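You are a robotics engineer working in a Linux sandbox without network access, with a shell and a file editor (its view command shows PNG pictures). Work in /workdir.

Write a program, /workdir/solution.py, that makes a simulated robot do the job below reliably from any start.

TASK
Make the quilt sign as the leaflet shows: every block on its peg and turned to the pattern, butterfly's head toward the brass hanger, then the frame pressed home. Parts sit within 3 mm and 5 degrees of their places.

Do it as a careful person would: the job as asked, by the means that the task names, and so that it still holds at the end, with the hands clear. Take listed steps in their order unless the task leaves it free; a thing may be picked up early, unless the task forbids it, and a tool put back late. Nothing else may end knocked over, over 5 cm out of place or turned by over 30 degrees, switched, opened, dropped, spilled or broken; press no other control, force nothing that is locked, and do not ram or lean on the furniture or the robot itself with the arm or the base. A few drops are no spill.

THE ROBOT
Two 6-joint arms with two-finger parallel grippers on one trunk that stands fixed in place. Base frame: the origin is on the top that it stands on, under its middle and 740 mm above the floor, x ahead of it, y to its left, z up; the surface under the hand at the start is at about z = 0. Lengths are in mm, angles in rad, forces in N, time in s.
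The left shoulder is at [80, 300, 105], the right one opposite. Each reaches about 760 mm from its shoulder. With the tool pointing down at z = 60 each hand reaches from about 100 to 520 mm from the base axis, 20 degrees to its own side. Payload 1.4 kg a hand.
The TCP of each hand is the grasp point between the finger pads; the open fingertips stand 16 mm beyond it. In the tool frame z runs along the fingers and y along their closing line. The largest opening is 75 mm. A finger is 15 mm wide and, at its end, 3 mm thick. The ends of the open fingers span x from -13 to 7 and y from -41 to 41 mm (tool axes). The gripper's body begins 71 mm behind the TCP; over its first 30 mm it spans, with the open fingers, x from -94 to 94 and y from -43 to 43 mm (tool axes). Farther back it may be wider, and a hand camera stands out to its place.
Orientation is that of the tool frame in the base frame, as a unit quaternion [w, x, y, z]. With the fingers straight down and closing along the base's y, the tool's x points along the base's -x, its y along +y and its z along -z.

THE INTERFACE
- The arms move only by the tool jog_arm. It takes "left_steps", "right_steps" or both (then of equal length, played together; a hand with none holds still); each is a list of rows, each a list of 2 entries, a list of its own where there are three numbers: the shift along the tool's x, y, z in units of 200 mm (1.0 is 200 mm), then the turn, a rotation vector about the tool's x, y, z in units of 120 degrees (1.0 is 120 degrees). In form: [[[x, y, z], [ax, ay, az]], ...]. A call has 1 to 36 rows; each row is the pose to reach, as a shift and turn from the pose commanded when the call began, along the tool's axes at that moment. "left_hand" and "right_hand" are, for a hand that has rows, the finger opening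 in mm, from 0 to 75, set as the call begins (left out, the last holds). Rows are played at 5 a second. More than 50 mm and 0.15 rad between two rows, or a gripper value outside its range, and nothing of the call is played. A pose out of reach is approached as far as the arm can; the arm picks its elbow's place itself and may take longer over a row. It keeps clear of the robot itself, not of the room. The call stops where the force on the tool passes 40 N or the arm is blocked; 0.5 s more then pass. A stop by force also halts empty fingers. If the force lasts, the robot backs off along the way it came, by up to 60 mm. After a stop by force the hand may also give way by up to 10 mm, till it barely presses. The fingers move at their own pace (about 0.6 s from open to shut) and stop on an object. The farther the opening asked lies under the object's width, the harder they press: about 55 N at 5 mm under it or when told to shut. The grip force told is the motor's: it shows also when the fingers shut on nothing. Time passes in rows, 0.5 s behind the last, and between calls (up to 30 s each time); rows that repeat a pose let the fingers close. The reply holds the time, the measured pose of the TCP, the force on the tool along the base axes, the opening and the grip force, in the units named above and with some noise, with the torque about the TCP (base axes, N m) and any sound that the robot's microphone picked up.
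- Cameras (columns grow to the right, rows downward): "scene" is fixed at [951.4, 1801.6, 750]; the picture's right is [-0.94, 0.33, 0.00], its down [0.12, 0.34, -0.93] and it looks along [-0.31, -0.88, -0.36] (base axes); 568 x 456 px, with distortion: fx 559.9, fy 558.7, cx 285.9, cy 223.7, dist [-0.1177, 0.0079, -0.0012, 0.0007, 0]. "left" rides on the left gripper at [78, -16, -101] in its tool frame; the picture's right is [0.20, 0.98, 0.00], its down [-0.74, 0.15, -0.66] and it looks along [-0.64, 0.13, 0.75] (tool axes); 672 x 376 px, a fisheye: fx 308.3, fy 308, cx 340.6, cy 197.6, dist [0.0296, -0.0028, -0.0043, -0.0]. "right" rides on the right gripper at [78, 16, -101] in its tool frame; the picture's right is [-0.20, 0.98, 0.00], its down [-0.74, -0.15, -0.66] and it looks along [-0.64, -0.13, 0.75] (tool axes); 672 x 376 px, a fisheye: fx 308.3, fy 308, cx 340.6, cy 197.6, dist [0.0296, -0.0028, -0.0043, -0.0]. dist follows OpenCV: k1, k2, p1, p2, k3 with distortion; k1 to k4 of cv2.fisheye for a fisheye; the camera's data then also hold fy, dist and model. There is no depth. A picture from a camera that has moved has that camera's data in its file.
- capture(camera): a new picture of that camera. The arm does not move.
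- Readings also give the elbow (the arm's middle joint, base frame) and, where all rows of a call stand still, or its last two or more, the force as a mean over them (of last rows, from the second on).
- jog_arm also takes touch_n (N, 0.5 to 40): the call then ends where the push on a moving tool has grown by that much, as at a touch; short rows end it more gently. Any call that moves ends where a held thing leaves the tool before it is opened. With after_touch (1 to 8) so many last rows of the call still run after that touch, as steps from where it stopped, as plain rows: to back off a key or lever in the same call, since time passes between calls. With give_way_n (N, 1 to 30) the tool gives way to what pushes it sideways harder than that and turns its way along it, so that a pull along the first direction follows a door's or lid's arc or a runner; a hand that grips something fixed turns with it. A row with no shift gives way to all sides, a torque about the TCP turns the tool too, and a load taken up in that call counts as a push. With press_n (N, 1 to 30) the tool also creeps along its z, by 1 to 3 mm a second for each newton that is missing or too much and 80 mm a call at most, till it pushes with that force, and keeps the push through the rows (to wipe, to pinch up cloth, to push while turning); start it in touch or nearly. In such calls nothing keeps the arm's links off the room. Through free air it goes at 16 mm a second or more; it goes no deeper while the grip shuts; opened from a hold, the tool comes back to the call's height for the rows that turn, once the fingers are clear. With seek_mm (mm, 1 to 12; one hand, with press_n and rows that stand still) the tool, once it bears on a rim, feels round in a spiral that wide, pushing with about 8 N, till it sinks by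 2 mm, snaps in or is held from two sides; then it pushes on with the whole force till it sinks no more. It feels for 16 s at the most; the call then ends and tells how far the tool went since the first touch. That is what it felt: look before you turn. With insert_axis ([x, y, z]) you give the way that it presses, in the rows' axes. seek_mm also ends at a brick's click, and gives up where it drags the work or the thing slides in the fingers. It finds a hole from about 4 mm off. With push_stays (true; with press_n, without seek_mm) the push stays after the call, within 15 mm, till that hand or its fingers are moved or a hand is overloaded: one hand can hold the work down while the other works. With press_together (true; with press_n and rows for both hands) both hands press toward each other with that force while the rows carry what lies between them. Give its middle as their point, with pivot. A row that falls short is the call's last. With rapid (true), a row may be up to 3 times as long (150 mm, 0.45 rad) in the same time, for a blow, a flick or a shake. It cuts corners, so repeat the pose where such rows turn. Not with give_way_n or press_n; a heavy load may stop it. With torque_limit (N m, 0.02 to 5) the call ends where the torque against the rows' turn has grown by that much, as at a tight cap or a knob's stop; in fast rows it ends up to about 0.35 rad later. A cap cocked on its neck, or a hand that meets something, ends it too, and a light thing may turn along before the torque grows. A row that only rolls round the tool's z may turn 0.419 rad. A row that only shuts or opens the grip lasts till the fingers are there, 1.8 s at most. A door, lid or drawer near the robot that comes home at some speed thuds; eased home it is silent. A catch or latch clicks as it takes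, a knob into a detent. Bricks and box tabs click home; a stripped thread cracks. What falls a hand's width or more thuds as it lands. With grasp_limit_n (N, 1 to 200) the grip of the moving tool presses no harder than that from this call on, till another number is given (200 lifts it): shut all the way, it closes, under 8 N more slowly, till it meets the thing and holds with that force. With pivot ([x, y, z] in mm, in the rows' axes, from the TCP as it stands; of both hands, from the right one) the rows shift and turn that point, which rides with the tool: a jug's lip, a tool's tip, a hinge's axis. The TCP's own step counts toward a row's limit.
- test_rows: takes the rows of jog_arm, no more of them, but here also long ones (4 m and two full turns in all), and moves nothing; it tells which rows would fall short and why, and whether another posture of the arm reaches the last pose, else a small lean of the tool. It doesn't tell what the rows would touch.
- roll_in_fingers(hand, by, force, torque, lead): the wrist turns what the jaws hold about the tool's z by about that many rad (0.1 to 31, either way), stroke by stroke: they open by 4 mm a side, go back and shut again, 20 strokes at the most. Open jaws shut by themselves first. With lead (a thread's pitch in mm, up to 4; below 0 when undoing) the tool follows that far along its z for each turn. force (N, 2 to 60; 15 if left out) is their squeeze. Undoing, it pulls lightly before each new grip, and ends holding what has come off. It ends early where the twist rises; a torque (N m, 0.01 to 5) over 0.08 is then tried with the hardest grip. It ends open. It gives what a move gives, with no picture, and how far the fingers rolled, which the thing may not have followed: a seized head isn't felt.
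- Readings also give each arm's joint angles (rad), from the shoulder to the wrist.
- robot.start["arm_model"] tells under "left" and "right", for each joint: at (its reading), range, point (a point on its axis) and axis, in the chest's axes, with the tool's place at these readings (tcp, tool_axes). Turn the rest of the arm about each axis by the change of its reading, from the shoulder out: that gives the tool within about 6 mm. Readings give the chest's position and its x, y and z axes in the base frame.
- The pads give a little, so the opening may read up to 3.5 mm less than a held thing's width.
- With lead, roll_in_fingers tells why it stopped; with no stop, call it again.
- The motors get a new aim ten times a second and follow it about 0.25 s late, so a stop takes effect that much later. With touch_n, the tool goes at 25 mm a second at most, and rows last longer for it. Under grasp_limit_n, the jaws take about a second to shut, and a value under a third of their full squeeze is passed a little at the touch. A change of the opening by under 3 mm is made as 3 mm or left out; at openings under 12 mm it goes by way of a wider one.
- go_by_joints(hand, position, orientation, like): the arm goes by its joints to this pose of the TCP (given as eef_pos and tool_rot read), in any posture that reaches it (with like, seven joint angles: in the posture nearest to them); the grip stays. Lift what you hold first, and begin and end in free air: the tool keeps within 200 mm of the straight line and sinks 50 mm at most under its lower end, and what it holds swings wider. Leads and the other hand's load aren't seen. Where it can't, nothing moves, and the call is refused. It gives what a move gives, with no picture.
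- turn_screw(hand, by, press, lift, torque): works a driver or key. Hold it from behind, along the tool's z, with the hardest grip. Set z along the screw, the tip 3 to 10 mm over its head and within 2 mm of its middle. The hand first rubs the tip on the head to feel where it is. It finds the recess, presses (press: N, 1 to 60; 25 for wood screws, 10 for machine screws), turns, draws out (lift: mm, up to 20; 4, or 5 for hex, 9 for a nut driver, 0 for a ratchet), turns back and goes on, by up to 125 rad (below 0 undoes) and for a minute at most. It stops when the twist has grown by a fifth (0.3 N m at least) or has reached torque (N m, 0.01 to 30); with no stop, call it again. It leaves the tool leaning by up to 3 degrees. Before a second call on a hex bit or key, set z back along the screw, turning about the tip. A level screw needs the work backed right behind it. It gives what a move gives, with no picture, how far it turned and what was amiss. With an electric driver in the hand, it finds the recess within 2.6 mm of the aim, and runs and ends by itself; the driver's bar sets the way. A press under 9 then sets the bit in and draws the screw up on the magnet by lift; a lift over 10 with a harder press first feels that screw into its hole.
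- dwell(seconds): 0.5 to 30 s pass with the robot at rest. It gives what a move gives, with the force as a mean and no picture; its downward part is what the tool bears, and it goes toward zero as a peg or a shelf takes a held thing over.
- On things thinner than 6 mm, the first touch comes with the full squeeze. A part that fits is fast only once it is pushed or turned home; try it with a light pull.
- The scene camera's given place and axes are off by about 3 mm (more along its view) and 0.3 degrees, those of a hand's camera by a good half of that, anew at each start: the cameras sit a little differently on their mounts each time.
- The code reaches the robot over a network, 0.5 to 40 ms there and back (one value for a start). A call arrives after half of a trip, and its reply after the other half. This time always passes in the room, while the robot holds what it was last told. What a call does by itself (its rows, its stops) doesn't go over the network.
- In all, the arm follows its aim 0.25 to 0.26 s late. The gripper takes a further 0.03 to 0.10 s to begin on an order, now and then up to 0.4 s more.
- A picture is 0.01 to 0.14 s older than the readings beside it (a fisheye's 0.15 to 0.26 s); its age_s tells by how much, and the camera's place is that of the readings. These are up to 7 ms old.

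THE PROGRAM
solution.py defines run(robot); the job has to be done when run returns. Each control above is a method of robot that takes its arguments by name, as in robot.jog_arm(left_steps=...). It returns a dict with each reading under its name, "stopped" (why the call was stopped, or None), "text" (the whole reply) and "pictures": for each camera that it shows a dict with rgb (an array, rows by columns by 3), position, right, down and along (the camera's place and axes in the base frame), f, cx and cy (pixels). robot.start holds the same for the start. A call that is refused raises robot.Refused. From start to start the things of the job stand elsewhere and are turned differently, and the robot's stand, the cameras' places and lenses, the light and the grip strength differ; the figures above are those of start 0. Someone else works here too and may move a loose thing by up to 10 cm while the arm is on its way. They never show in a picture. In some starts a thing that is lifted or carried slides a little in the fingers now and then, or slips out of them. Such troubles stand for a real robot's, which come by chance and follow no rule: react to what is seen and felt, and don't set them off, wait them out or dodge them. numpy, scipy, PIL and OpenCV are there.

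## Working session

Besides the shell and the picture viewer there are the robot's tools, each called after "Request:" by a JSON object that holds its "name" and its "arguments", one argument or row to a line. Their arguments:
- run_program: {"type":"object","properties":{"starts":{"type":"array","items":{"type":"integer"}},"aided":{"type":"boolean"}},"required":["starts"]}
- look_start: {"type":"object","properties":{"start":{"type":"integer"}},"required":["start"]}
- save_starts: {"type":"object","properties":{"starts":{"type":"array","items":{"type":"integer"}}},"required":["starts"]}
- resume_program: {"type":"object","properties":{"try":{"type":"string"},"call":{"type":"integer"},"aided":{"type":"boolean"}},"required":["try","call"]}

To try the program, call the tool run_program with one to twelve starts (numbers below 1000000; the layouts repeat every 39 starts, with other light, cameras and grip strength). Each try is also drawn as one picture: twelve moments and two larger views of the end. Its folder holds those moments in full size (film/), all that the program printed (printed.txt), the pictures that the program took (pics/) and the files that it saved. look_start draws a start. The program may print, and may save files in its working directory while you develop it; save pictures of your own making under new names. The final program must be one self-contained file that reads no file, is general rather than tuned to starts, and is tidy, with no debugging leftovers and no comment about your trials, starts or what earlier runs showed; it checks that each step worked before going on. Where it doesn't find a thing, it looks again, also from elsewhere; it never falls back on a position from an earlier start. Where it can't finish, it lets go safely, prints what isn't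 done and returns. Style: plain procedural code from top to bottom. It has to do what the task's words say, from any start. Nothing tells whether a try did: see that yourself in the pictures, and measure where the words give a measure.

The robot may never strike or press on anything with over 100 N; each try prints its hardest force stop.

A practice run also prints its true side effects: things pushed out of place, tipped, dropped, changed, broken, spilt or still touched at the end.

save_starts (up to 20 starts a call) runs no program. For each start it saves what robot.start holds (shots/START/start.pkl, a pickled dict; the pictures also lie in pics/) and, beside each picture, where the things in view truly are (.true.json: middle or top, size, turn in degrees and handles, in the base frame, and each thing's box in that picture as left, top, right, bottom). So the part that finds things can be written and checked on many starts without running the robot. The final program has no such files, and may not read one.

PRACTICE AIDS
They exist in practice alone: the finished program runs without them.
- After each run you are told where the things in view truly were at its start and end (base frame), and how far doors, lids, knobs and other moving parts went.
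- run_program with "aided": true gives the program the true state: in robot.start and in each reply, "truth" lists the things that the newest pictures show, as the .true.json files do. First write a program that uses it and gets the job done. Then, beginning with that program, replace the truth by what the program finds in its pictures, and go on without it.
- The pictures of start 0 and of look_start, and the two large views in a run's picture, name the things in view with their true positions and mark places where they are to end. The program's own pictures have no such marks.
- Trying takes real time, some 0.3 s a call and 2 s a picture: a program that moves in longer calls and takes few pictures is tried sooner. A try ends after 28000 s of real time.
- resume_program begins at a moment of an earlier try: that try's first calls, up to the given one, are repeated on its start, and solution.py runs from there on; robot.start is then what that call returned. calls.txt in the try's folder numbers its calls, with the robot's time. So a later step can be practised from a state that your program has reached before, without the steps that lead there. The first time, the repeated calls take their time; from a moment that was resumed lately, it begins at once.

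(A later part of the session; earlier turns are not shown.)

Request:
{"name": "run_program", "arguments": {
  "starts": [50066,50107,50148,50189,50230,50239,50299,50314,50357,50411,50441,50492]
}}

```text
start 50066: the program ran to its end; ended at 705 s after 344 calls; force stops 0; side effects: none; picture: runs/040_start50066/film.png
truly, at the start (base frame, mm): blue quilt block middle [359.0, 340.0, 10.0], turned -82.0 degrees; red quilt block middle [146.0, 135.0, 10.0], turned -180.0 degrees; green quilt block middle [296.0, 466.0, 10.0], turned -171.0 degrees; red quilt block middle [159.0, -26.0, 10.0], turned 19.0 degrees; butterfly block middle [465.0, 378.0, 10.0], turned -14.0 degrees; red quilt block middle [328.0, -106.0, 10.0], turned 32.0 degrees; green quilt block middle [475.0, -162.0, 10.0], turned -169.0 degrees; red quilt block middle [191.0, 370.0, 10.0], turned -102.0 degrees; blue quilt block middle [459.0, 262.0, 10.0], turned 165.0 degrees; quilt sign frame middle [639.0, 90.0, 17.0], turned -80.0 degrees; quilt sign board middle [321.0, 100.0, 14.0], turned -90.0 degrees; blue enamel paint can middle [640.0, -325.0, 37.0], turned -103.0 degrees; quilt sign leaflet middle [644.0, 438.0, 133.0], turned -90.0 degrees; red enamel paint can middle [660.0, -230.0, 37.0], turned -91.0 degrees; green enamel paint can middle [665.0, -420.0, 37.0], turned -74.0 degrees
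truly, at the end (base frame, mm): blue quilt block middle [353.0, 149.0, 27.0], turned 1.0 degrees; red quilt block middle [354.0, 100.0, 27.0], turned 90.0 degrees; green quilt block middle [354.0, 51.0, 27.0], turned -89.0 degrees; red quilt block middle [305.0, 51.0, 27.0], turned 0.0 degrees; butterfly block middle [305.0, 100.0, 27.0], turned -90.0 degrees; red quilt block middle [256.0, 100.0, 27.0], turned -90.0 degrees; green quilt block middle [256.0, 149.0, 27.0], turned 90.0 degrees; red quilt block middle [305.0, 149.0, 27.0], turned -180.0 degrees; blue quilt block middle [256.0, 52.0, 27.0], turned -180.0 degrees; quilt sign frame middle [305.0, 100.0, 30.0], turned -90.0 degrees; quilt sign board middle [321.0, 100.0, 14.0], turned -90.0 degrees; quilt sign leaflet middle [644.0, 438.0, 133.0], turned -90.0 degrees
The quilt sign is made.

start 50107: the program ran to its end; ended at 702 s after 351 calls; force stops 0; side effects: none; picture: runs/040_start50107/film.png
truly, at the start (base frame, mm): blue quilt block middle [390.0, 265.0, 10.0], turned -86.0 degrees; red quilt block middle [119.0, 50.0, 10.0], turned 173.0 degrees; green quilt block middle [502.0, 311.0, 10.0], turned -53.0 degrees; red quilt block middle [359.0, -217.0, 10.0], turned 103.0 degrees; butterfly block middle [602.0, 207.0, 10.0], turned 65.0 degrees; red quilt block middle [244.0, -108.0, 10.0], turned -38.0 degrees; green quilt block middle [93.0, -136.0, 10.0], turned -15.0 degrees; red quilt block middle [250.0, 325.0, 10.0], turned 158.0 degrees; blue quilt block middle [460.0, 177.0, 10.0], turned 114.0 degrees; quilt sign frame middle [462.0, -61.0, 17.0], turned 42.0 degrees; red enamel paint can middle [304.0, -346.0, 37.0], turned -136.0 degrees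; quilt sign board middle [298.0, 127.0, 14.0], turned -135.0 degrees; blue enamel paint can middle [223.0, -400.0, 37.0], turned -148.0 degrees; green enamel paint can middle [173.0, -484.0, 37.0], turned -119.0 degrees; daisy spinner leaflet middle [743.0, -319.0, 133.0], turned 45.0 degrees; quilt sign leaflet middle [796.0, 157.0, 133.0], turned -138.0 degrees
truly, at the end (base frame, mm): blue quilt block middle [355.0, 138.0, 27.0], turned -45.0 degrees; red quilt block middle [252.0, 173.0, 27.0], turned -135.0 degrees; green quilt block middle [286.0, 69.0, 27.0], turned -135.0 degrees; red quilt block middle [252.0, 103.0, 27.0], turned -45.0 degrees; butterfly block middle [286.0, 138.0, 27.0], turned -135.0 degrees; red quilt block middle [321.0, 172.0, 27.0], turned 135.0 degrees; green quilt block middle [286.0, 206.0, 27.0], turned 45.0 degrees; red quilt block middle [320.0, 103.0, 27.0], turned 45.0 degrees; blue quilt block middle [217.0, 138.0, 27.0], turned 135.0 degrees; quilt sign frame middle [286.0, 138.0, 30.0], turned 135.0 degrees; green enamel paint can middle [173.0, -484.0, 37.0], turned -119.0 degrees; blue enamel paint can middle [223.0, -400.0, 37.0], turned -148.0 degrees; red enamel paint can middle [304.0, -346.0, 37.0], turned -136.0 degrees; clay pot middle [297.0, -693.0, 55.0], turned 45.0 degrees; quilt sign board middle [297.0, 126.0, 14.0], turned -135.0 degrees
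The quilt sign is made.

start 50148: the program ran to its end; ended at 746 s after 371 calls; force stops 0; side effects: none; picture: runs/040_start50148/film.png
truly, at the start (base frame, mm): blue quilt block middle [348.0, -35.0, 10.0], turned 81.0 degrees; red quilt block middle [451.0, 55.0, 10.0], turned 99.0 degrees; green quilt block middle [493.0, 563.0, 10.0], turned 89.0 degrees; red quilt block middle [176.0, -184.0, 10.0], turned 99.0 degrees; butterfly block middle [333.0, 479.0, 10.0], turned -37.0 degrees; red quilt block middle [274.0, -77.0, 10.0], turned 140.0 degrees; green quilt block middle [147.0, 130.0, 10.0], turned 168.0 degrees; red quilt block middle [543.0, 284.0, 10.0], turned -116.0 degrees; blue quilt block middle [541.0, 470.0, 10.0], turned -54.0 degrees; quilt sign frame middle [595.0, -43.0, 17.0], turned 132.0 degrees; red enamel paint can middle [375.0, -276.0, 37.0], turned -136.0 degrees; blue enamel paint can middle [293.0, -329.0, 37.0], turned -148.0 degrees; green enamel paint can middle [244.0, -414.0, 37.0], turned -119.0 degrees; clay pot middle [368.0, -622.0, 55.0], turned 45.0 degrees; daisy spinner leaflet middle [814.0, -248.0, 133.0], turned 45.0 degrees; quilt sign board middle [368.0, 197.0, 14.0], turned -135.0 degrees
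truly, at the end (base frame, mm): blue quilt block middle [426.0, 209.0, 27.0], turned -44.0 degrees; red quilt block middle [323.0, 174.0, 27.0], turned -45.0 degrees; green quilt block middle [357.0, 277.0, 27.0], turned 45.0 degrees; red quilt block middle [322.0, 243.0, 27.0], turned -135.0 degrees; butterfly block middle [357.0, 209.0, 27.0], turned -136.0 degrees; red quilt block middle [392.0, 243.0, 27.0], turned 135.0 degrees; green quilt block middle [357.0, 139.0, 27.0], turned -135.0 degrees; red quilt block middle [391.0, 174.0, 27.0], turned 45.0 degrees; blue quilt block middle [288.0, 208.0, 27.0], turned 135.0 degrees; quilt sign frame middle [357.0, 209.0, 30.0], turned -135.0 degrees; green enamel paint can middle [244.0, -414.0, 37.0], turned -119.0 degrees; blue enamel paint can middle [293.0, -329.0, 37.0], turned -148.0 degrees; red enamel paint can middle [375.0, -276.0, 37.0], turned -136.0 degrees; clay pot middle [368.0, -622.0, 55.0], turned 45.0 degrees; quilt sign board middle [368.0, 197.0, 14.0], turned -135.0 degrees
The quilt sign is made.

start 50189: the program ran to its end; ended at 602 s after 304 calls; force stops 0; side effects: none; picture: runs/040_start50189/film.png
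truly, at the start (base frame, mm): blue quilt block middle [326.0, 352.0, 10.0], turned -163.0 degrees; red quilt block middle [228.0, 321.0, 10.0], turned 156.0 degrees; green quilt block middle [539.0, 394.0, 10.0], turned -163.0 degrees; red quilt block middle [202.0, -47.0, 10.0], turned 15.0 degrees; butterfly block middle [377.0, 438.0, 10.0], turned 93.0 degrees; red quilt block middle [250.0, -113.0, 10.0], turned -18.0 degrees; green quilt block middle [168.0, 39.0, 10.0], turned 106.0 degrees; red quilt block middle [568.0, 190.0, 10.0], turned 89.0 degrees; blue quilt block middle [428.0, 311.0, 10.0], turned -40.0 degrees; quilt sign frame middle [465.0, -89.0, 17.0], turned -157.0 degrees; red enamel paint can middle [304.0, -346.0, 37.0], turned -136.0 degrees; quilt sign board middle [298.0, 127.0, 14.0], turned -135.0 degrees; blue enamel paint can middle [223.0, -400.0, 37.0], turned -148.0 degrees; green enamel paint can middle [173.0, -484.0, 37.0], turned -119.0 degrees; daisy spinner leaflet middle [743.0, -319.0, 133.0], turned 45.0 degrees; quilt sign leaflet middle [781.0, 143.0, 133.0], turned -140.0 degrees
truly, at the end (base frame, mm): blue quilt block middle [218.0, 138.0, 27.0], turned 135.0 degrees; red quilt block middle [321.0, 172.0, 27.0], turned 135.0 degrees; green quilt block middle [286.0, 207.0, 27.0], turned 45.0 degrees; red quilt block middle [321.0, 104.0, 27.0], turned 46.0 degrees; butterfly block middle [287.0, 138.0, 27.0], turned -135.0 degrees; red quilt block middle [252.0, 103.0, 27.0], turned -45.0 degrees; green quilt block middle [287.0, 69.0, 27.0], turned -134.0 degrees; red quilt block middle [252.0, 172.0, 27.0], turned -135.0 degrees; blue quilt block middle [355.0, 138.0, 27.0], turned -44.0 degrees; quilt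 sign frame middle [286.0, 138.0, 30.0], turned -135.0 degrees; green enamel paint can middle [173.0, -484.0, 37.0], turned -119.0 degrees; blue enamel paint can middle [223.0, -400.0, 37.0], turned -148.0 degrees; red enamel paint can middle [304.0, -346.0, 37.0], turned -136.0 degrees; clay pot middle [297.0, -693.0, 55.0], turned 45.0 degrees; quilt sign board middle [298.0, 127.0, 14.0], turned -135.0 degrees
The quilt sign is made.

start 50230: the program ran to its end; ended at 700 s after 340 calls; force stops 0; side effects: none; picture: runs/040_start50230/film.png
truly, at the start (base frame, mm): blue quilt block middle [435.0, -2.0, 10.0], turned 88.0 degrees; red quilt block middle [304.0, 104.0, 10.0], turned 5.0 degrees; green quilt block middle [221.0, 161.0, 10.0], turned 97.0 degrees; red quilt block middle [222.0, -386.0, 10.0], turned -121.0 degrees; butterfly block middle [386.0, 85.0, 10.0], turned 159.0 degrees; red quilt block middle [403.0, -299.0, 10.0], turned 124.0 degrees; green quilt block middle [338.0, -459.0, 10.0], turned -93.0 degrees; blue quilt block middle [371.0, 200.0, 10.0], turned -81.0 degrees; quilt sign frame middle [618.0, -133.0, 17.0], turned 60.0 degrees; quilt sign board middle [321.0, -150.0, 14.0], turned -90.0 degrees; quilt sign leaflet middle [632.0, 236.0, 133.0], turned -82.0 degrees; blue enamel paint can middle [640.0, -575.0, 37.0], turned -103.0 degrees
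truly, at the end (base frame, mm): blue quilt block middle [354.0, -101.0, 27.0], turned 0.0 degrees; red quilt block middle [256.0, -150.0, 27.0], turned -90.0 degrees; green quilt block middle [256.0, -101.0, 27.0], turned 90.0 degrees; red quilt block middle [305.0, -199.0, 27.0], turned 0.0 degrees; butterfly block middle [305.0, -151.0, 27.0], turned -90.0 degrees; red quilt block middle [305.0, -101.0, 27.0], turned 180.0 degrees; green quilt block middle [353.0, -199.0, 27.0], turned -90.0 degrees; red quilt block middle [354.0, -150.0, 27.0], turned 90.0 degrees; blue quilt block middle [256.0, -199.0, 27.0], turned 180.0 degrees; quilt sign frame middle [305.0, -150.0, 30.0], turned 0.0 degrees; quilt sign board middle [321.0, -150.0, 14.0], turned -90.0 degrees
The quilt sign is made.

start 50239: the program ran to its end; ended at 754 s after 378 calls; force stops 0; side effects: none; picture: runs/040_start50239/film.png
truly, at the start (base frame, mm): blue quilt block middle [492.0, 293.0, 10.0], turned 136.0 degrees; red quilt block middle [565.0, 235.0, 10.0], turned 17.0 degrees; green quilt block middle [434.0, 588.0, 10.0], turned 4.0 degrees; red quilt block middle [255.0, -53.0, 10.0], turned -149.0 degrees; butterfly block middle [252.0, 354.0, 10.0], turned -30.0 degrees; red quilt block middle [287.0, 51.0, 10.0], turned 98.0 degrees; green quilt block middle [335.0, -175.0, 10.0], turned 6.0 degrees; red quilt block middle [676.0, 316.0, 10.0], turned -179.0 degrees; blue quilt block middle [505.0, 526.0, 10.0], turned 107.0 degrees; quilt sign frame middle [481.0, -43.0, 17.0], turned 146.0 degrees; red enamel paint can middle [375.0, -276.0, 37.0], turned -136.0 degrees; blue enamel paint can middle [293.0, -329.0, 37.0], turned -148.0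 degrees; green enamel paint can middle [244.0, -414.0, 37.0], turned -119.0 degrees; clay pot middle [368.0, -622.0, 55.0], turned 45.0 degrees; daisy spinner leaflet middle [814.0, -248.0, 133.0], turned 45.0 degrees
truly, at the end (base frame, mm): blue quilt block middle [426.0, 208.0, 27.0], turned -45.0 degrees; red quilt block middle [322.0, 173.0, 27.0], turned -45.0 degrees; green quilt block middle [357.0, 139.0, 27.0], turned -135.0 degrees; red quilt block middle [391.0, 243.0, 27.0], turned 136.0 degrees; butterfly block middle [357.0, 208.0, 27.0], turned -135.0 degrees; red quilt block middle [392.0, 174.0, 27.0], turned 46.0 degrees; green quilt block middle [357.0, 277.0, 27.0], turned 45.0 degrees; red quilt block middle [322.0, 243.0, 27.0], turned -135.0 degrees; blue quilt block middle [288.0, 208.0, 27.0], turned 136.0 degrees; quilt sign frame middle [357.0, 208.0, 30.0], turned -135.0 degrees; green enamel paint can middle [244.0, -414.0, 37.0], turned -119.0 degrees; blue enamel paint can middle [293.0, -329.0, 37.0], turned -148.0 degrees; red enamel paint can middle [375.0, -276.0, 37.0], turned -136.0 degrees; clay pot middle [368.0, -622.0, 55.0], turned 45.0 degrees; quilt sign board middle [368.0, 197.0, 14.0], turned -135.0 degrees
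The quilt sign is made.

start 50299: the program ran to its end; ended at 788 s after 398 calls; force stops 0; side effects: none; picture: runs/040_start50299/film.png
truly, at the start (base frame, mm): blue quilt block middle [341.0, 370.0, 10.0], turned 75.0 degrees; red quilt block middle [288.0, 443.0, 10.0], turned -22.0 degrees; green quilt block middle [431.0, 453.0, 10.0], turned -165.0 degrees; red quilt block middle [39.0, 100.0, 10.0], turned 106.0 degrees; butterfly block middle [572.0, 263.0, 10.0], turned -90.0 degrees; red quilt block middle [103.0, -44.0, 10.0], turned -44.0 degrees; green quilt block middle [380.0, -128.0, 10.0], turned 167.0 degrees; red quilt block middle [561.0, 454.0, 10.0], turned 76.0 degrees; blue quilt block middle [453.0, 327.0, 10.0], turned -143.0 degrees; quilt sign frame middle [499.0, 37.0, 17.0], turned -125.0 degrees; red enamel paint can middle [304.0, -276.0, 37.0], turned -136.0 degrees; quilt sign board middle [298.0, 197.0, 14.0], turned -135.0 degrees; blue enamel paint can middle [223.0, -329.0, 37.0], turned -148.0 degrees; green enamel paint can middle [173.0, -414.0, 37.0], turned -119.0 degrees; clay pot middle [297.0, -622.0, 55.0], turned 45.0 degrees; daisy spinner leaflet middle [743.0, -248.0, 133.0], turned 45.0 degrees
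truly, at the end (base frame, mm): blue quilt block middle [355.0, 209.0, 27.0], turned -45.0 degrees; red quilt block middle [320.0, 174.0, 27.0], turned 45.0 degrees; green quilt block middle [286.0, 140.0, 27.0], turned -135.0 degrees; red quilt block middle [252.0, 243.0, 27.0], turned -135.0 degrees; butterfly block middle [286.0, 209.0, 27.0], turned -135.0 degrees; red quilt block middle [320.0, 243.0, 27.0], turned 135.0 degrees; green quilt block middle [286.0, 278.0, 27.0], turned 45.0 degrees; red quilt block middle [252.0, 174.0, 27.0], turned -46.0 degrees; blue quilt block middle [217.0, 208.0, 27.0], turned 135.0 degrees; quilt sign frame middle [286.0, 209.0, 30.0], turned -45.0 degrees; blue enamel paint can middle [223.0, -329.0, 37.0], turned -148.0 degrees; red enamel paint can middle [304.0, -276.0, 37.0], turned -136.0 degrees; green enamel paint can middle [173.0, -414.0, 37.0], turned -119.0 degrees; quilt sign board middle [297.0, 197.0, 14.0], turned -135.0 degrees; clay pot middle [297.0, -622.0, 55.0], turned 45.0 degrees
The quilt sign is made.

start 50314: the program ran to its end; ended at 707 s after 346 calls; force stops 0; side effects: none; picture: runs/040_start50314/film.png
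truly, at the start (base frame, mm): blue quilt block middle [278.0, 269.0, 10.0], turned -86.0 degrees; red quilt block middle [237.0, 58.0, 10.0], turned -175.0 degrees; green quilt block middle [157.0, 89.0, 10.0], turned 56.0 degrees; red quilt block middle [584.0, -342.0, 10.0], turned 56.0 degrees; butterfly block middle [321.0, 137.0, 10.0], turned 131.0 degrees; red quilt block middle [287.0, -432.0, 10.0], turned -62.0 degrees; green quilt block middle [632.0, -244.0, 10.0], turned -8.0 degrees; red quilt block middle [397.0, 37.0, 10.0], turned -91.0 degrees; blue quilt block middle [228.0, 185.0, 10.0], turned -131.0 degrees; quilt sign frame middle [570.0, -59.0, 17.0], turned -9.0 degrees; quilt sign leaflet middle [606.0, 306.0, 133.0], turned -93.0 degrees; quilt sign board middle [321.0, -100.0, 14.0], turned -90.0 degrees; red enamel paint can middle [660.0, -430.0, 37.0], turned -91.0 degrees; blue enamel paint can middle [640.0, -525.0, 37.0], turned -103.0 degrees; green enamel paint can middle [665.0, -620.0, 37.0], turned -74.0 degrees
truly, at the end (base frame, mm): blue quilt block middle [256.0, -148.0, 27.0], turned -180.0 degrees; red quilt block middle [354.0, -100.0, 27.0], turned 90.0 degrees; green quilt block middle [354.0, -148.0, 27.0], turned -90.0 degrees; red quilt block middle [256.0, -99.0, 27.0], turned -90.0 degrees; butterfly block middle [305.0, -99.0, 27.0], turned -89.0 degrees; red quilt block middle [305.0, -148.0, 27.0], turned 0.0 degrees; green quilt block middle [256.0, -51.0, 27.0], turned 90.0 degrees; red quilt block middle [305.0, -51.0, 27.0], turned -180.0 degrees; blue quilt block middle [354.0, -51.0, 27.0], turned 1.0 degrees; quilt sign frame middle [305.0, -100.0, 30.0], turned 0.0 degrees; quilt sign board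 middle [321.0, -100.0, 14.0], turned -90.0 degrees; quilt sign leaflet middle [606.0, 306.0, 133.0], turned -93.0 degrees
The quilt sign is made.

start 50357: the program ran to its end; ended at 802 s after 397 calls; force stops 0; side effects: none; picture: runs/040_start50357/film.png
truly, at the start (base frame, mm): blue quilt block middle [430.0, 197.0, 10.0], turned 70.0 degrees; red quilt block middle [407.0, -10.0, 10.0], turned 93.0 degrees; green quilt block middle [166.0, 197.0, 10.0], turned 99.0 degrees; red quilt block middle [341.0, -373.0, 10.0], turned 122.0 degrees; butterfly block middle [82.0, -55.0, 10.0], turned 87.0 degrees; red quilt block middle [611.0, -348.0, 10.0], turned 67.0 degrees; green quilt block middle [370.0, -476.0, 10.0], turned -74.0 degrees; red quilt block middle [296.0, 69.0, 10.0], turned -59.0 degrees; blue quilt block middle [463.0, 92.0, 10.0], turned 164.0 degrees; quilt sign frame middle [608.0, -159.0, 17.0], turned -3.0 degrees; quilt sign board middle [321.0, -150.0, 14.0], turned -90.0 degrees; quilt sign leaflet middle [659.0, 227.0, 133.0], turned -88.0 degrees; red enamel paint can middle [660.0, -480.0, 37.0], turned -91.0 degrees; blue enamel paint can middle [640.0, -575.0, 37.0], turned -103.0 degrees
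truly, at the end (base frame, mm): blue quilt block middle [353.0, -101.0, 27.0], turned 1.0 degrees; red quilt block middle [305.0, -199.0, 27.0], turned 0.0 degrees; green quilt block middle [255.0, -101.0, 27.0], turned 90.0 degrees; red quilt block middle [354.0, -150.0, 27.0], turned 91.0 degrees; butterfly block middle [305.0, -149.0, 27.0], turned -90.0 degrees; red quilt block middle [256.0, -149.0, 27.0], turned -90.0 degrees; green quilt block middle [354.0, -199.0, 27.0], turned -89.0 degrees; red quilt block middle [304.0, -101.0, 27.0], turned -180.0 degrees; blue quilt block middle [256.0, -199.0, 27.0], turned -180.0 degrees; quilt sign frame middle [305.0, -150.0, 30.0], turned 90.0 degrees; quilt sign board middle [321.0, -150.0, 14.0], turned -90.0 degrees
The quilt sign is made.

start 50411: the program ran to its end; ended at 719 s after 364 calls; force stops 0; side effects: none; picture: runs/040_start50411/film.png
truly, at the start (base frame, mm): blue quilt block middle [210.0, 456.0, 10.0], turned 84.0 degrees; red quilt block middle [423.0, 215.0, 10.0], turned -173.0 degrees; green quilt block middle [567.0, 299.0, 10.0], turned -169.0 degrees; red quilt block middle [114.0, 31.0, 10.0], turned 95.0 degrees; butterfly block middle [342.0, 400.0, 10.0], turned 105.0 degrees; red quilt block middle [190.0, -190.0, 10.0], turned -126.0 degrees; green quilt block middle [84.0, -144.0, 10.0], turned -4.0 degrees; red quilt block middle [537.0, 431.0, 10.0], turned -173.0 degrees; blue quilt block middle [536.0, 198.0, 10.0], turned 131.0 degrees; quilt sign frame middle [486.0, -102.0, 17.0], turned -59.0 degrees; red enamel paint can middle [304.0, -346.0, 37.0], turned -136.0 degrees; blue enamel paint can middle [223.0, -400.0, 37.0], turned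 -148.0 degrees; green enamel paint can middle [173.0, -484.0, 37.0], turned -119.0 degrees; daisy spinner leaflet middle [743.0, -319.0, 133.0], turned 45.0 degrees; clay pot middle [297.0, -693.0, 55.0], turned 45.0 degrees
truly, at the end (base frame, mm): blue quilt block middle [217.0, 138.0, 27.0], turned 135.0 degrees; red quilt block middle [320.0, 103.0, 27.0], turned 44.0 degrees; green quilt block middle [285.0, 69.0, 27.0], turned -135.0 degrees; red quilt block middle [321.0, 172.0, 27.0], turned 135.0 degrees; butterfly block middle [287.0, 138.0, 27.0], turned -135.0 degrees; red quilt block middle [251.0, 103.0, 27.0], turned -45.0 degrees; green quilt block middle [287.0, 208.0, 27.0], turned 45.0 degrees; red quilt block middle [252.0, 173.0, 27.0], turned -136.0 degrees; blue quilt block middle [356.0, 138.0, 27.0], turned -45.0 degrees; quilt sign frame middle [286.0, 138.0, 30.0], turned -45.0 degrees; green enamel paint can middle [173.0, -484.0, 37.0], turned -119.0 degrees; blue enamel paint can middle [223.0, -400.0, 37.0], turned -148.0 degrees; red enamel paint can middle [304.0, -346.0, 37.0], turned -136.0 degrees; clay pot middle [297.0, -693.0, 55.0], turned 45.0 degrees; quilt sign board middle [298.0, 127.0, 14.0], turned -135.0 degrees
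The quilt sign is made.

start 50441: the program ran to its end; ended at 687 s after 336 calls; force stops 0; side effects: none; picture: runs/040_start50441/film.png
truly, at the start (base frame, mm): blue quilt block middle [462.0, 171.0, 10.0], turned 133.0 degrees; red quilt block middle [153.0, 27.0, 10.0], turned 159.0 degrees; green quilt block middle [204.0, 124.0, 10.0], turned 48.0 degrees; red quilt block middle [390.0, -272.0, 10.0], turned 174.0 degrees; butterfly block middle [326.0, 56.0, 10.0], turned 44.0 degrees; red quilt block middle [376.0, -347.0, 10.0], turned -89.0 degrees; green quilt block middle [476.0, -125.0, 10.0], turned 5.0 degrees; red quilt block middle [313.0, 135.0, 10.0], turned -105.0 degrees; blue quilt block middle [475.0, 0.0, 10.0], turned 170.0 degrees; quilt sign frame middle [651.0, -79.0, 17.0], turned 27.0 degrees; quilt sign leaflet middle [621.0, 317.0, 133.0], turned -89.0 degrees; quilt sign board middle [321.0, -100.0, 14.0], turned -90.0 degrees; red enamel paint can middle [660.0, -430.0, 37.0], turned -91.0 degrees; blue enamel paint can middle [640.0, -525.0, 37.0], turned -103.0 degrees; green enamel paint can middle [665.0, -620.0, 37.0], turned -74.0 degrees
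truly, at the end (base frame, mm): blue quilt block middle [256.0, -150.0, 27.0], turned -180.0 degrees; red quilt block middle [354.0, -100.0, 27.0], turned 90.0 degrees; green quilt block middle [354.0, -149.0, 27.0], turned -90.0 degrees; red quilt block middle [305.0, -52.0, 27.0], turned 180.0 degrees; butterfly block middle [305.0, -100.0, 27.0], turned -90.0 degrees; red quilt block middle [305.0, -150.0, 27.0], turned 0.0 degrees; green quilt block middle [256.0, -52.0, 27.0], turned 90.0 degrees; red quilt block middle [256.0, -100.0, 27.0], turned -90.0 degrees; blue quilt block middle [354.0, -52.0, 27.0], turned 0.0 degrees; quilt sign frame middle [305.0, -100.0, 30.0], turned 90.0 degrees; quilt sign board middle [321.0, -100.0, 14.0], turned -90.0 degrees; quilt sign leaflet middle [621.0, 317.0, 133.0], turned -89.0 degrees
The quilt sign is made.

start 50492: the program ran to its end; ended at 617 s after 305 calls; force stops 0; side effects: none; picture: runs/040_start50492/film.png
truly, at the start (base frame, mm): blue quilt block middle [129.0, 121.0, 10.0], turned 28.0 degrees; red quilt block middle [222.0, 120.0, 10.0], turned -138.0 degrees; green quilt block middle [350.0, 42.0, 10.0], turned -165.0 degrees; red quilt block middle [531.0, -296.0, 10.0], turned -98.0 degrees; butterfly block middle [434.0, 62.0, 10.0], turned -61.0 degrees; red quilt block middle [340.0, -254.0, 10.0], turned 55.0 degrees; green quilt block middle [335.0, -335.0, 10.0], turned -19.0 degrees; red quilt block middle [152.0, 15.0, 10.0], turned -126.0 degrees; blue quilt block middle [432.0, 154.0, 10.0], turned -76.0 degrees; quilt sign frame middle [575.0, -86.0, 17.0], turned -93.0 degrees; quilt sign leaflet middle [633.0, 267.0, 133.0], turned -90.0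 degrees; quilt sign board middle [321.0, -100.0, 14.0], turned -90.0 degrees; red enamel paint can middle [660.0, -430.0, 37.0], turned -91.0 degrees; blue enamel paint can middle [640.0, -525.0, 37.0], turned -103.0 degrees; green enamel paint can middle [665.0, -620.0, 37.0], turned -74.0 degrees
truly, at the end (base frame, mm): blue quilt block middle [354.0, -51.0, 27.0], turned 0.0 degrees; red quilt block middle [305.0, -52.0, 27.0], turned -180.0 degrees; green quilt block middle [256.0, -52.0, 27.0], turned 90.0 degrees; red quilt block middle [256.0, -100.0, 27.0], turned -90.0 degrees; butterfly block middle [304.0, -100.0, 27.0], turned -89.0 degrees; red quilt block middle [354.0, -100.0, 27.0], turned 90.0 degrees; green quilt block middle [354.0, -149.0, 27.0], turned -90.0 degrees; red quilt block middle [305.0, -149.0, 27.0], turned 1.0 degrees; blue quilt block middle [256.0, -149.0, 27.0], turned -180.0 degrees; quilt sign frame middle [305.0, -100.0, 30.0], turned -90.0 degrees; quilt sign board middle [321.0, -100.0, 14.0], turned -90.0 degrees
The quilt sign is made.
```

```bash
cd /workdir && md5sum solution.py && ls runs | grep '^040' && ls runs/040_start50492 && sed -n 1,120p dev/measure.py
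```

```text
3b19a5e9393e551aafedea9167a1d4a5  solution.py
040_start50066
040_start50107
040_start50148
040_start50189
040_start50230
040_start50239
040_start50299
040_start50314
040_start50357
040_start50411
040_start50441
040_start50492
calls.txt
film
film.png
pics
printed.txt
solution.py
import numpy as np
def check(D):
    P={(-1,1):("b",1),(0,1):("r",2),(1,1):("g",0),(-1,0):("r",3),(0,0):("y",0),(1,0):("r",1),(-1,-1):("g",2),(0,-1):("r",0),(1,-1):("b",3)}
    w=lambda a,p=360:(a+p/2)%p-p/2
    for s,(B,bl,F) in D.items():
        a=np.radians(B[2]);R=np.array([[np.cos(a),-np.sin(a)],[np.sin(a),np.cos(a)]]);c=np.array(B[:2])+R@[0,-16]
        seen=set();dm=am=0
        for t in bl.split():
            x,y,z,yaw=map(float,t[1:].split(','));l=R.T@(np.array([x,y])-c);sl=tuple(np.round(l/49).astype(int))
            assert P[sl][0]==t[0],(s,t);seen.add(sl)
            dm=max(dm,np.linalg.norm(np.r_[l-49*np.array(sl),z-27]));am=max(am,abs(w(yaw-B[2]-90*P[sl][1])))
        print(s,len(seen),'blocks worst %.1f mm %.0f deg'%(dm,am),'frame %.1f mm %.0f deg'%(np.linalg.norm(np.r_[np.array(F[:2])-c,F[2]-30]),abs(w(F[3]-B[2],90))))
```

View /workdir/runs/040_start50492/film.png

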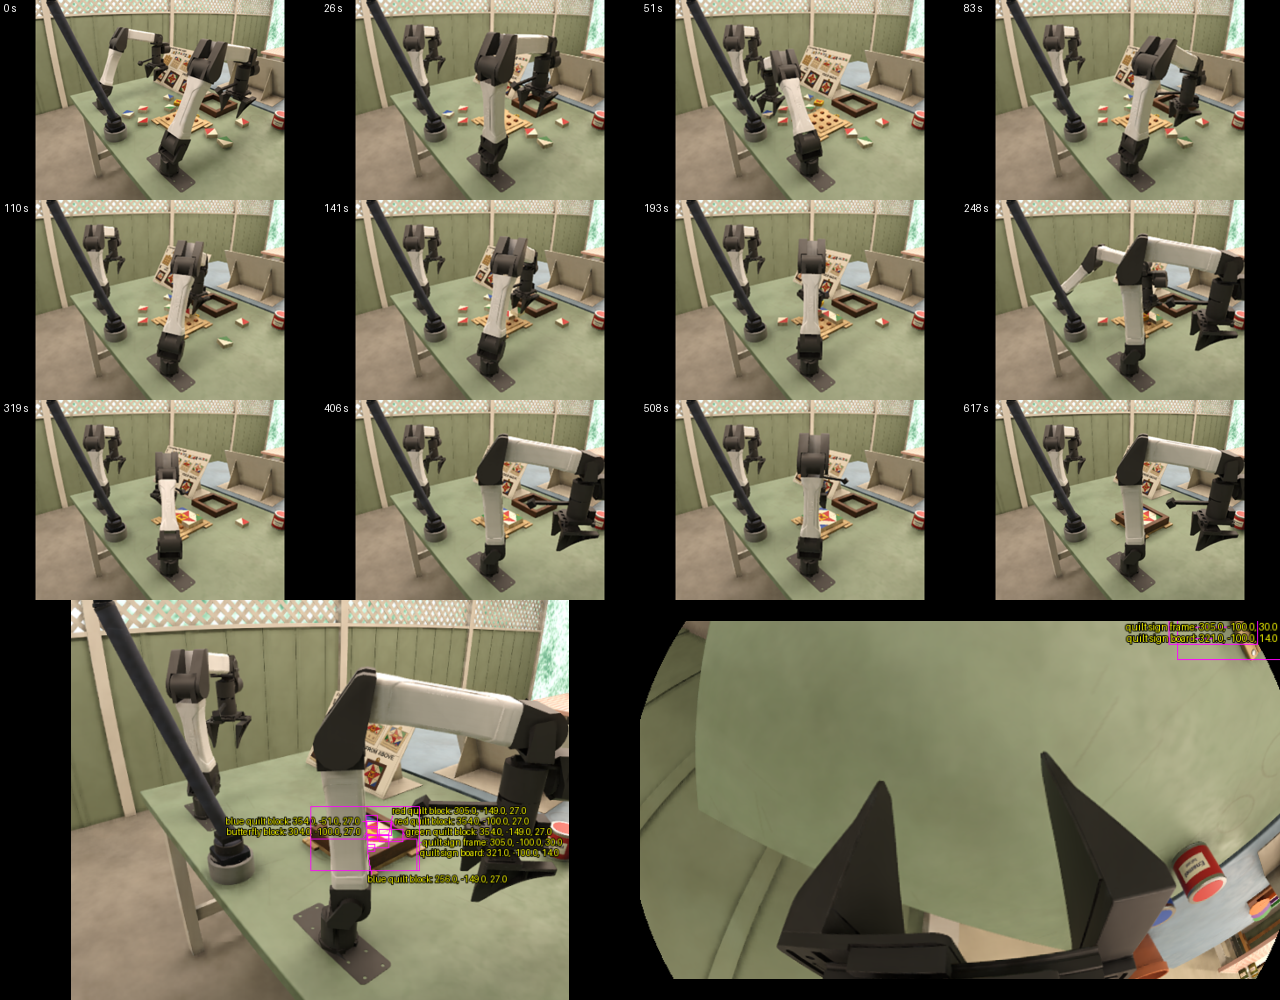

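```bash
cd /workdir && for d in runs/040_*; do echo "== $d $(md5sum < $d/solution.py | cut -c1-8) $(ls $d/pics/*.png | wc -l) pics; last: $(ls $d/pics/*.png | tail -1)"; cat $d/printed.txt | tail -8; done; tail -15 runs/040_start50492/calls.txt | cut -c1-200
python3 - <<'E'
import glob
from PIL import Image, ImageDraw
ds=sorted(glob.glob('/workdir/runs/040_*'))
W,H=672,376
im=Image.new('RGB',(W*3,H*4))
for i,d in enumerate(ds):
    p=sorted(glob.glob(d+'/pics/*.png'))[-1]
    t=Image.open(p).convert('RGB').resize((W,H))
    ImageDraw.Draw(t).text((5,5),d[-10:]+' '+p.split('/')[-1],fill=(255,255,0))
    im.paste(t,((i%3)*W,(i//3)*H))
im.save('/workdir/dev/run040_last_views.png')
E
```

```text
== runs/040_start50066 3b19a5e9 92 pics; last: runs/040_start50066/pics/388_right.png
The quilt sign is made.
== runs/040_start50107 3b19a5e9 98 pics; last: runs/040_start50107/pics/394_left.png
The quilt sign is made.
== runs/040_start50148 3b19a5e9 101 pics; last: runs/040_start50148/pics/415_left.png
The quilt sign is made.
== runs/040_start50189 3b19a5e9 83 pics; last: runs/040_start50189/pics/344_right.png
The quilt sign is made.
== runs/040_start50230 3b19a5e9 93 pics; last: runs/040_start50230/pics/382_right.png
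The quilt sign is made.
== runs/040_start50239 3b19a5e9 104 pics; last: runs/040_start50239/pics/421_left.png
The quilt sign is made.
== runs/040_start50299 3b19a5e9 107 pics; last: runs/040_start50299/pics/443_left.png
The quilt sign is made.
== runs/040_start50314 3b19a5e9 95 pics; last: runs/040_start50314/pics/388_right.png
The quilt sign is made.
== runs/040_start50357 3b19a5e9 108 pics; last: runs/040_start50357/pics/443_right.png
The quilt sign is made.
== runs/040_start50411 3b19a5e9 100 pics; last: runs/040_start50411/pics/406_right.png
The quilt sign is made.
== runs/040_start50441 3b19a5e9 91 pics; last: runs/040_start50441/pics/379_right.png
The quilt sign is made.
== runs/040_start50492 3b19a5e9 84 pics; last: runs/040_start50492/pics/345_right.png
The quilt sign is made.
291 592.8 s jog_arm
292 596.5 s jog_arm
293 598.2 s jog_arm
294 600.0 s jog_arm
295 601.5 s jog_arm
296 603.0 s jog_arm
297 606.9 s jog_arm
298 607.9 s dwell
299 609.4 s jog_arm
300 610.4 s dwell
301 610.5 s capture
302 614.0 s jog_arm
303 615.0 s dwell
304 616.0 s jog_arm
305 617.0 s dwell
```

View /workdir/dev/run040_last_views.png

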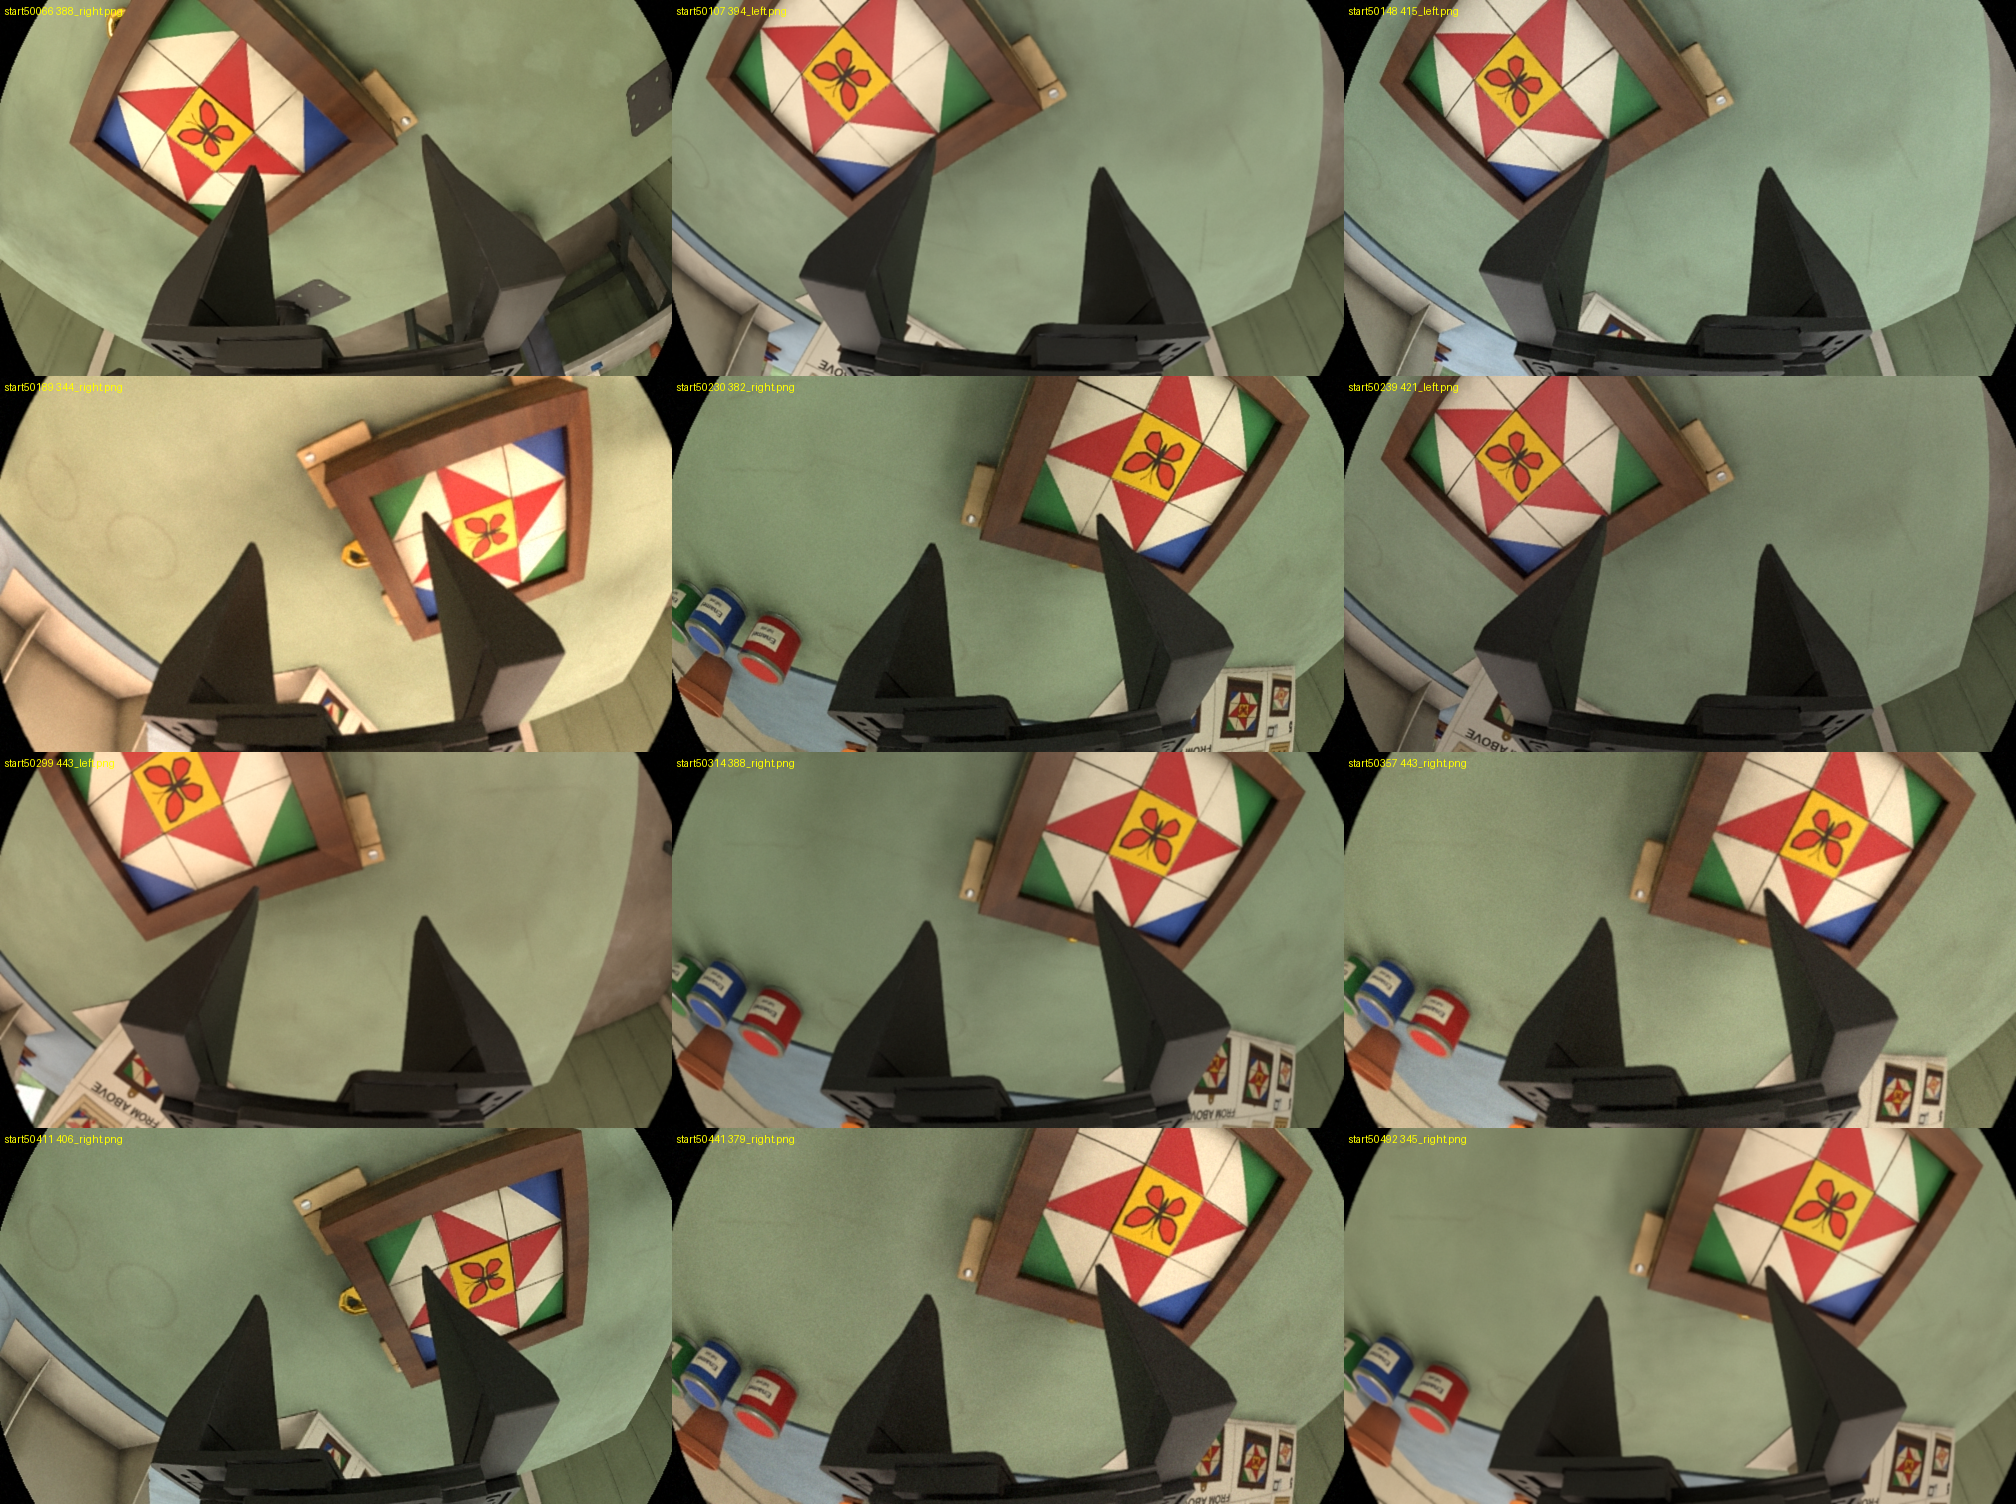

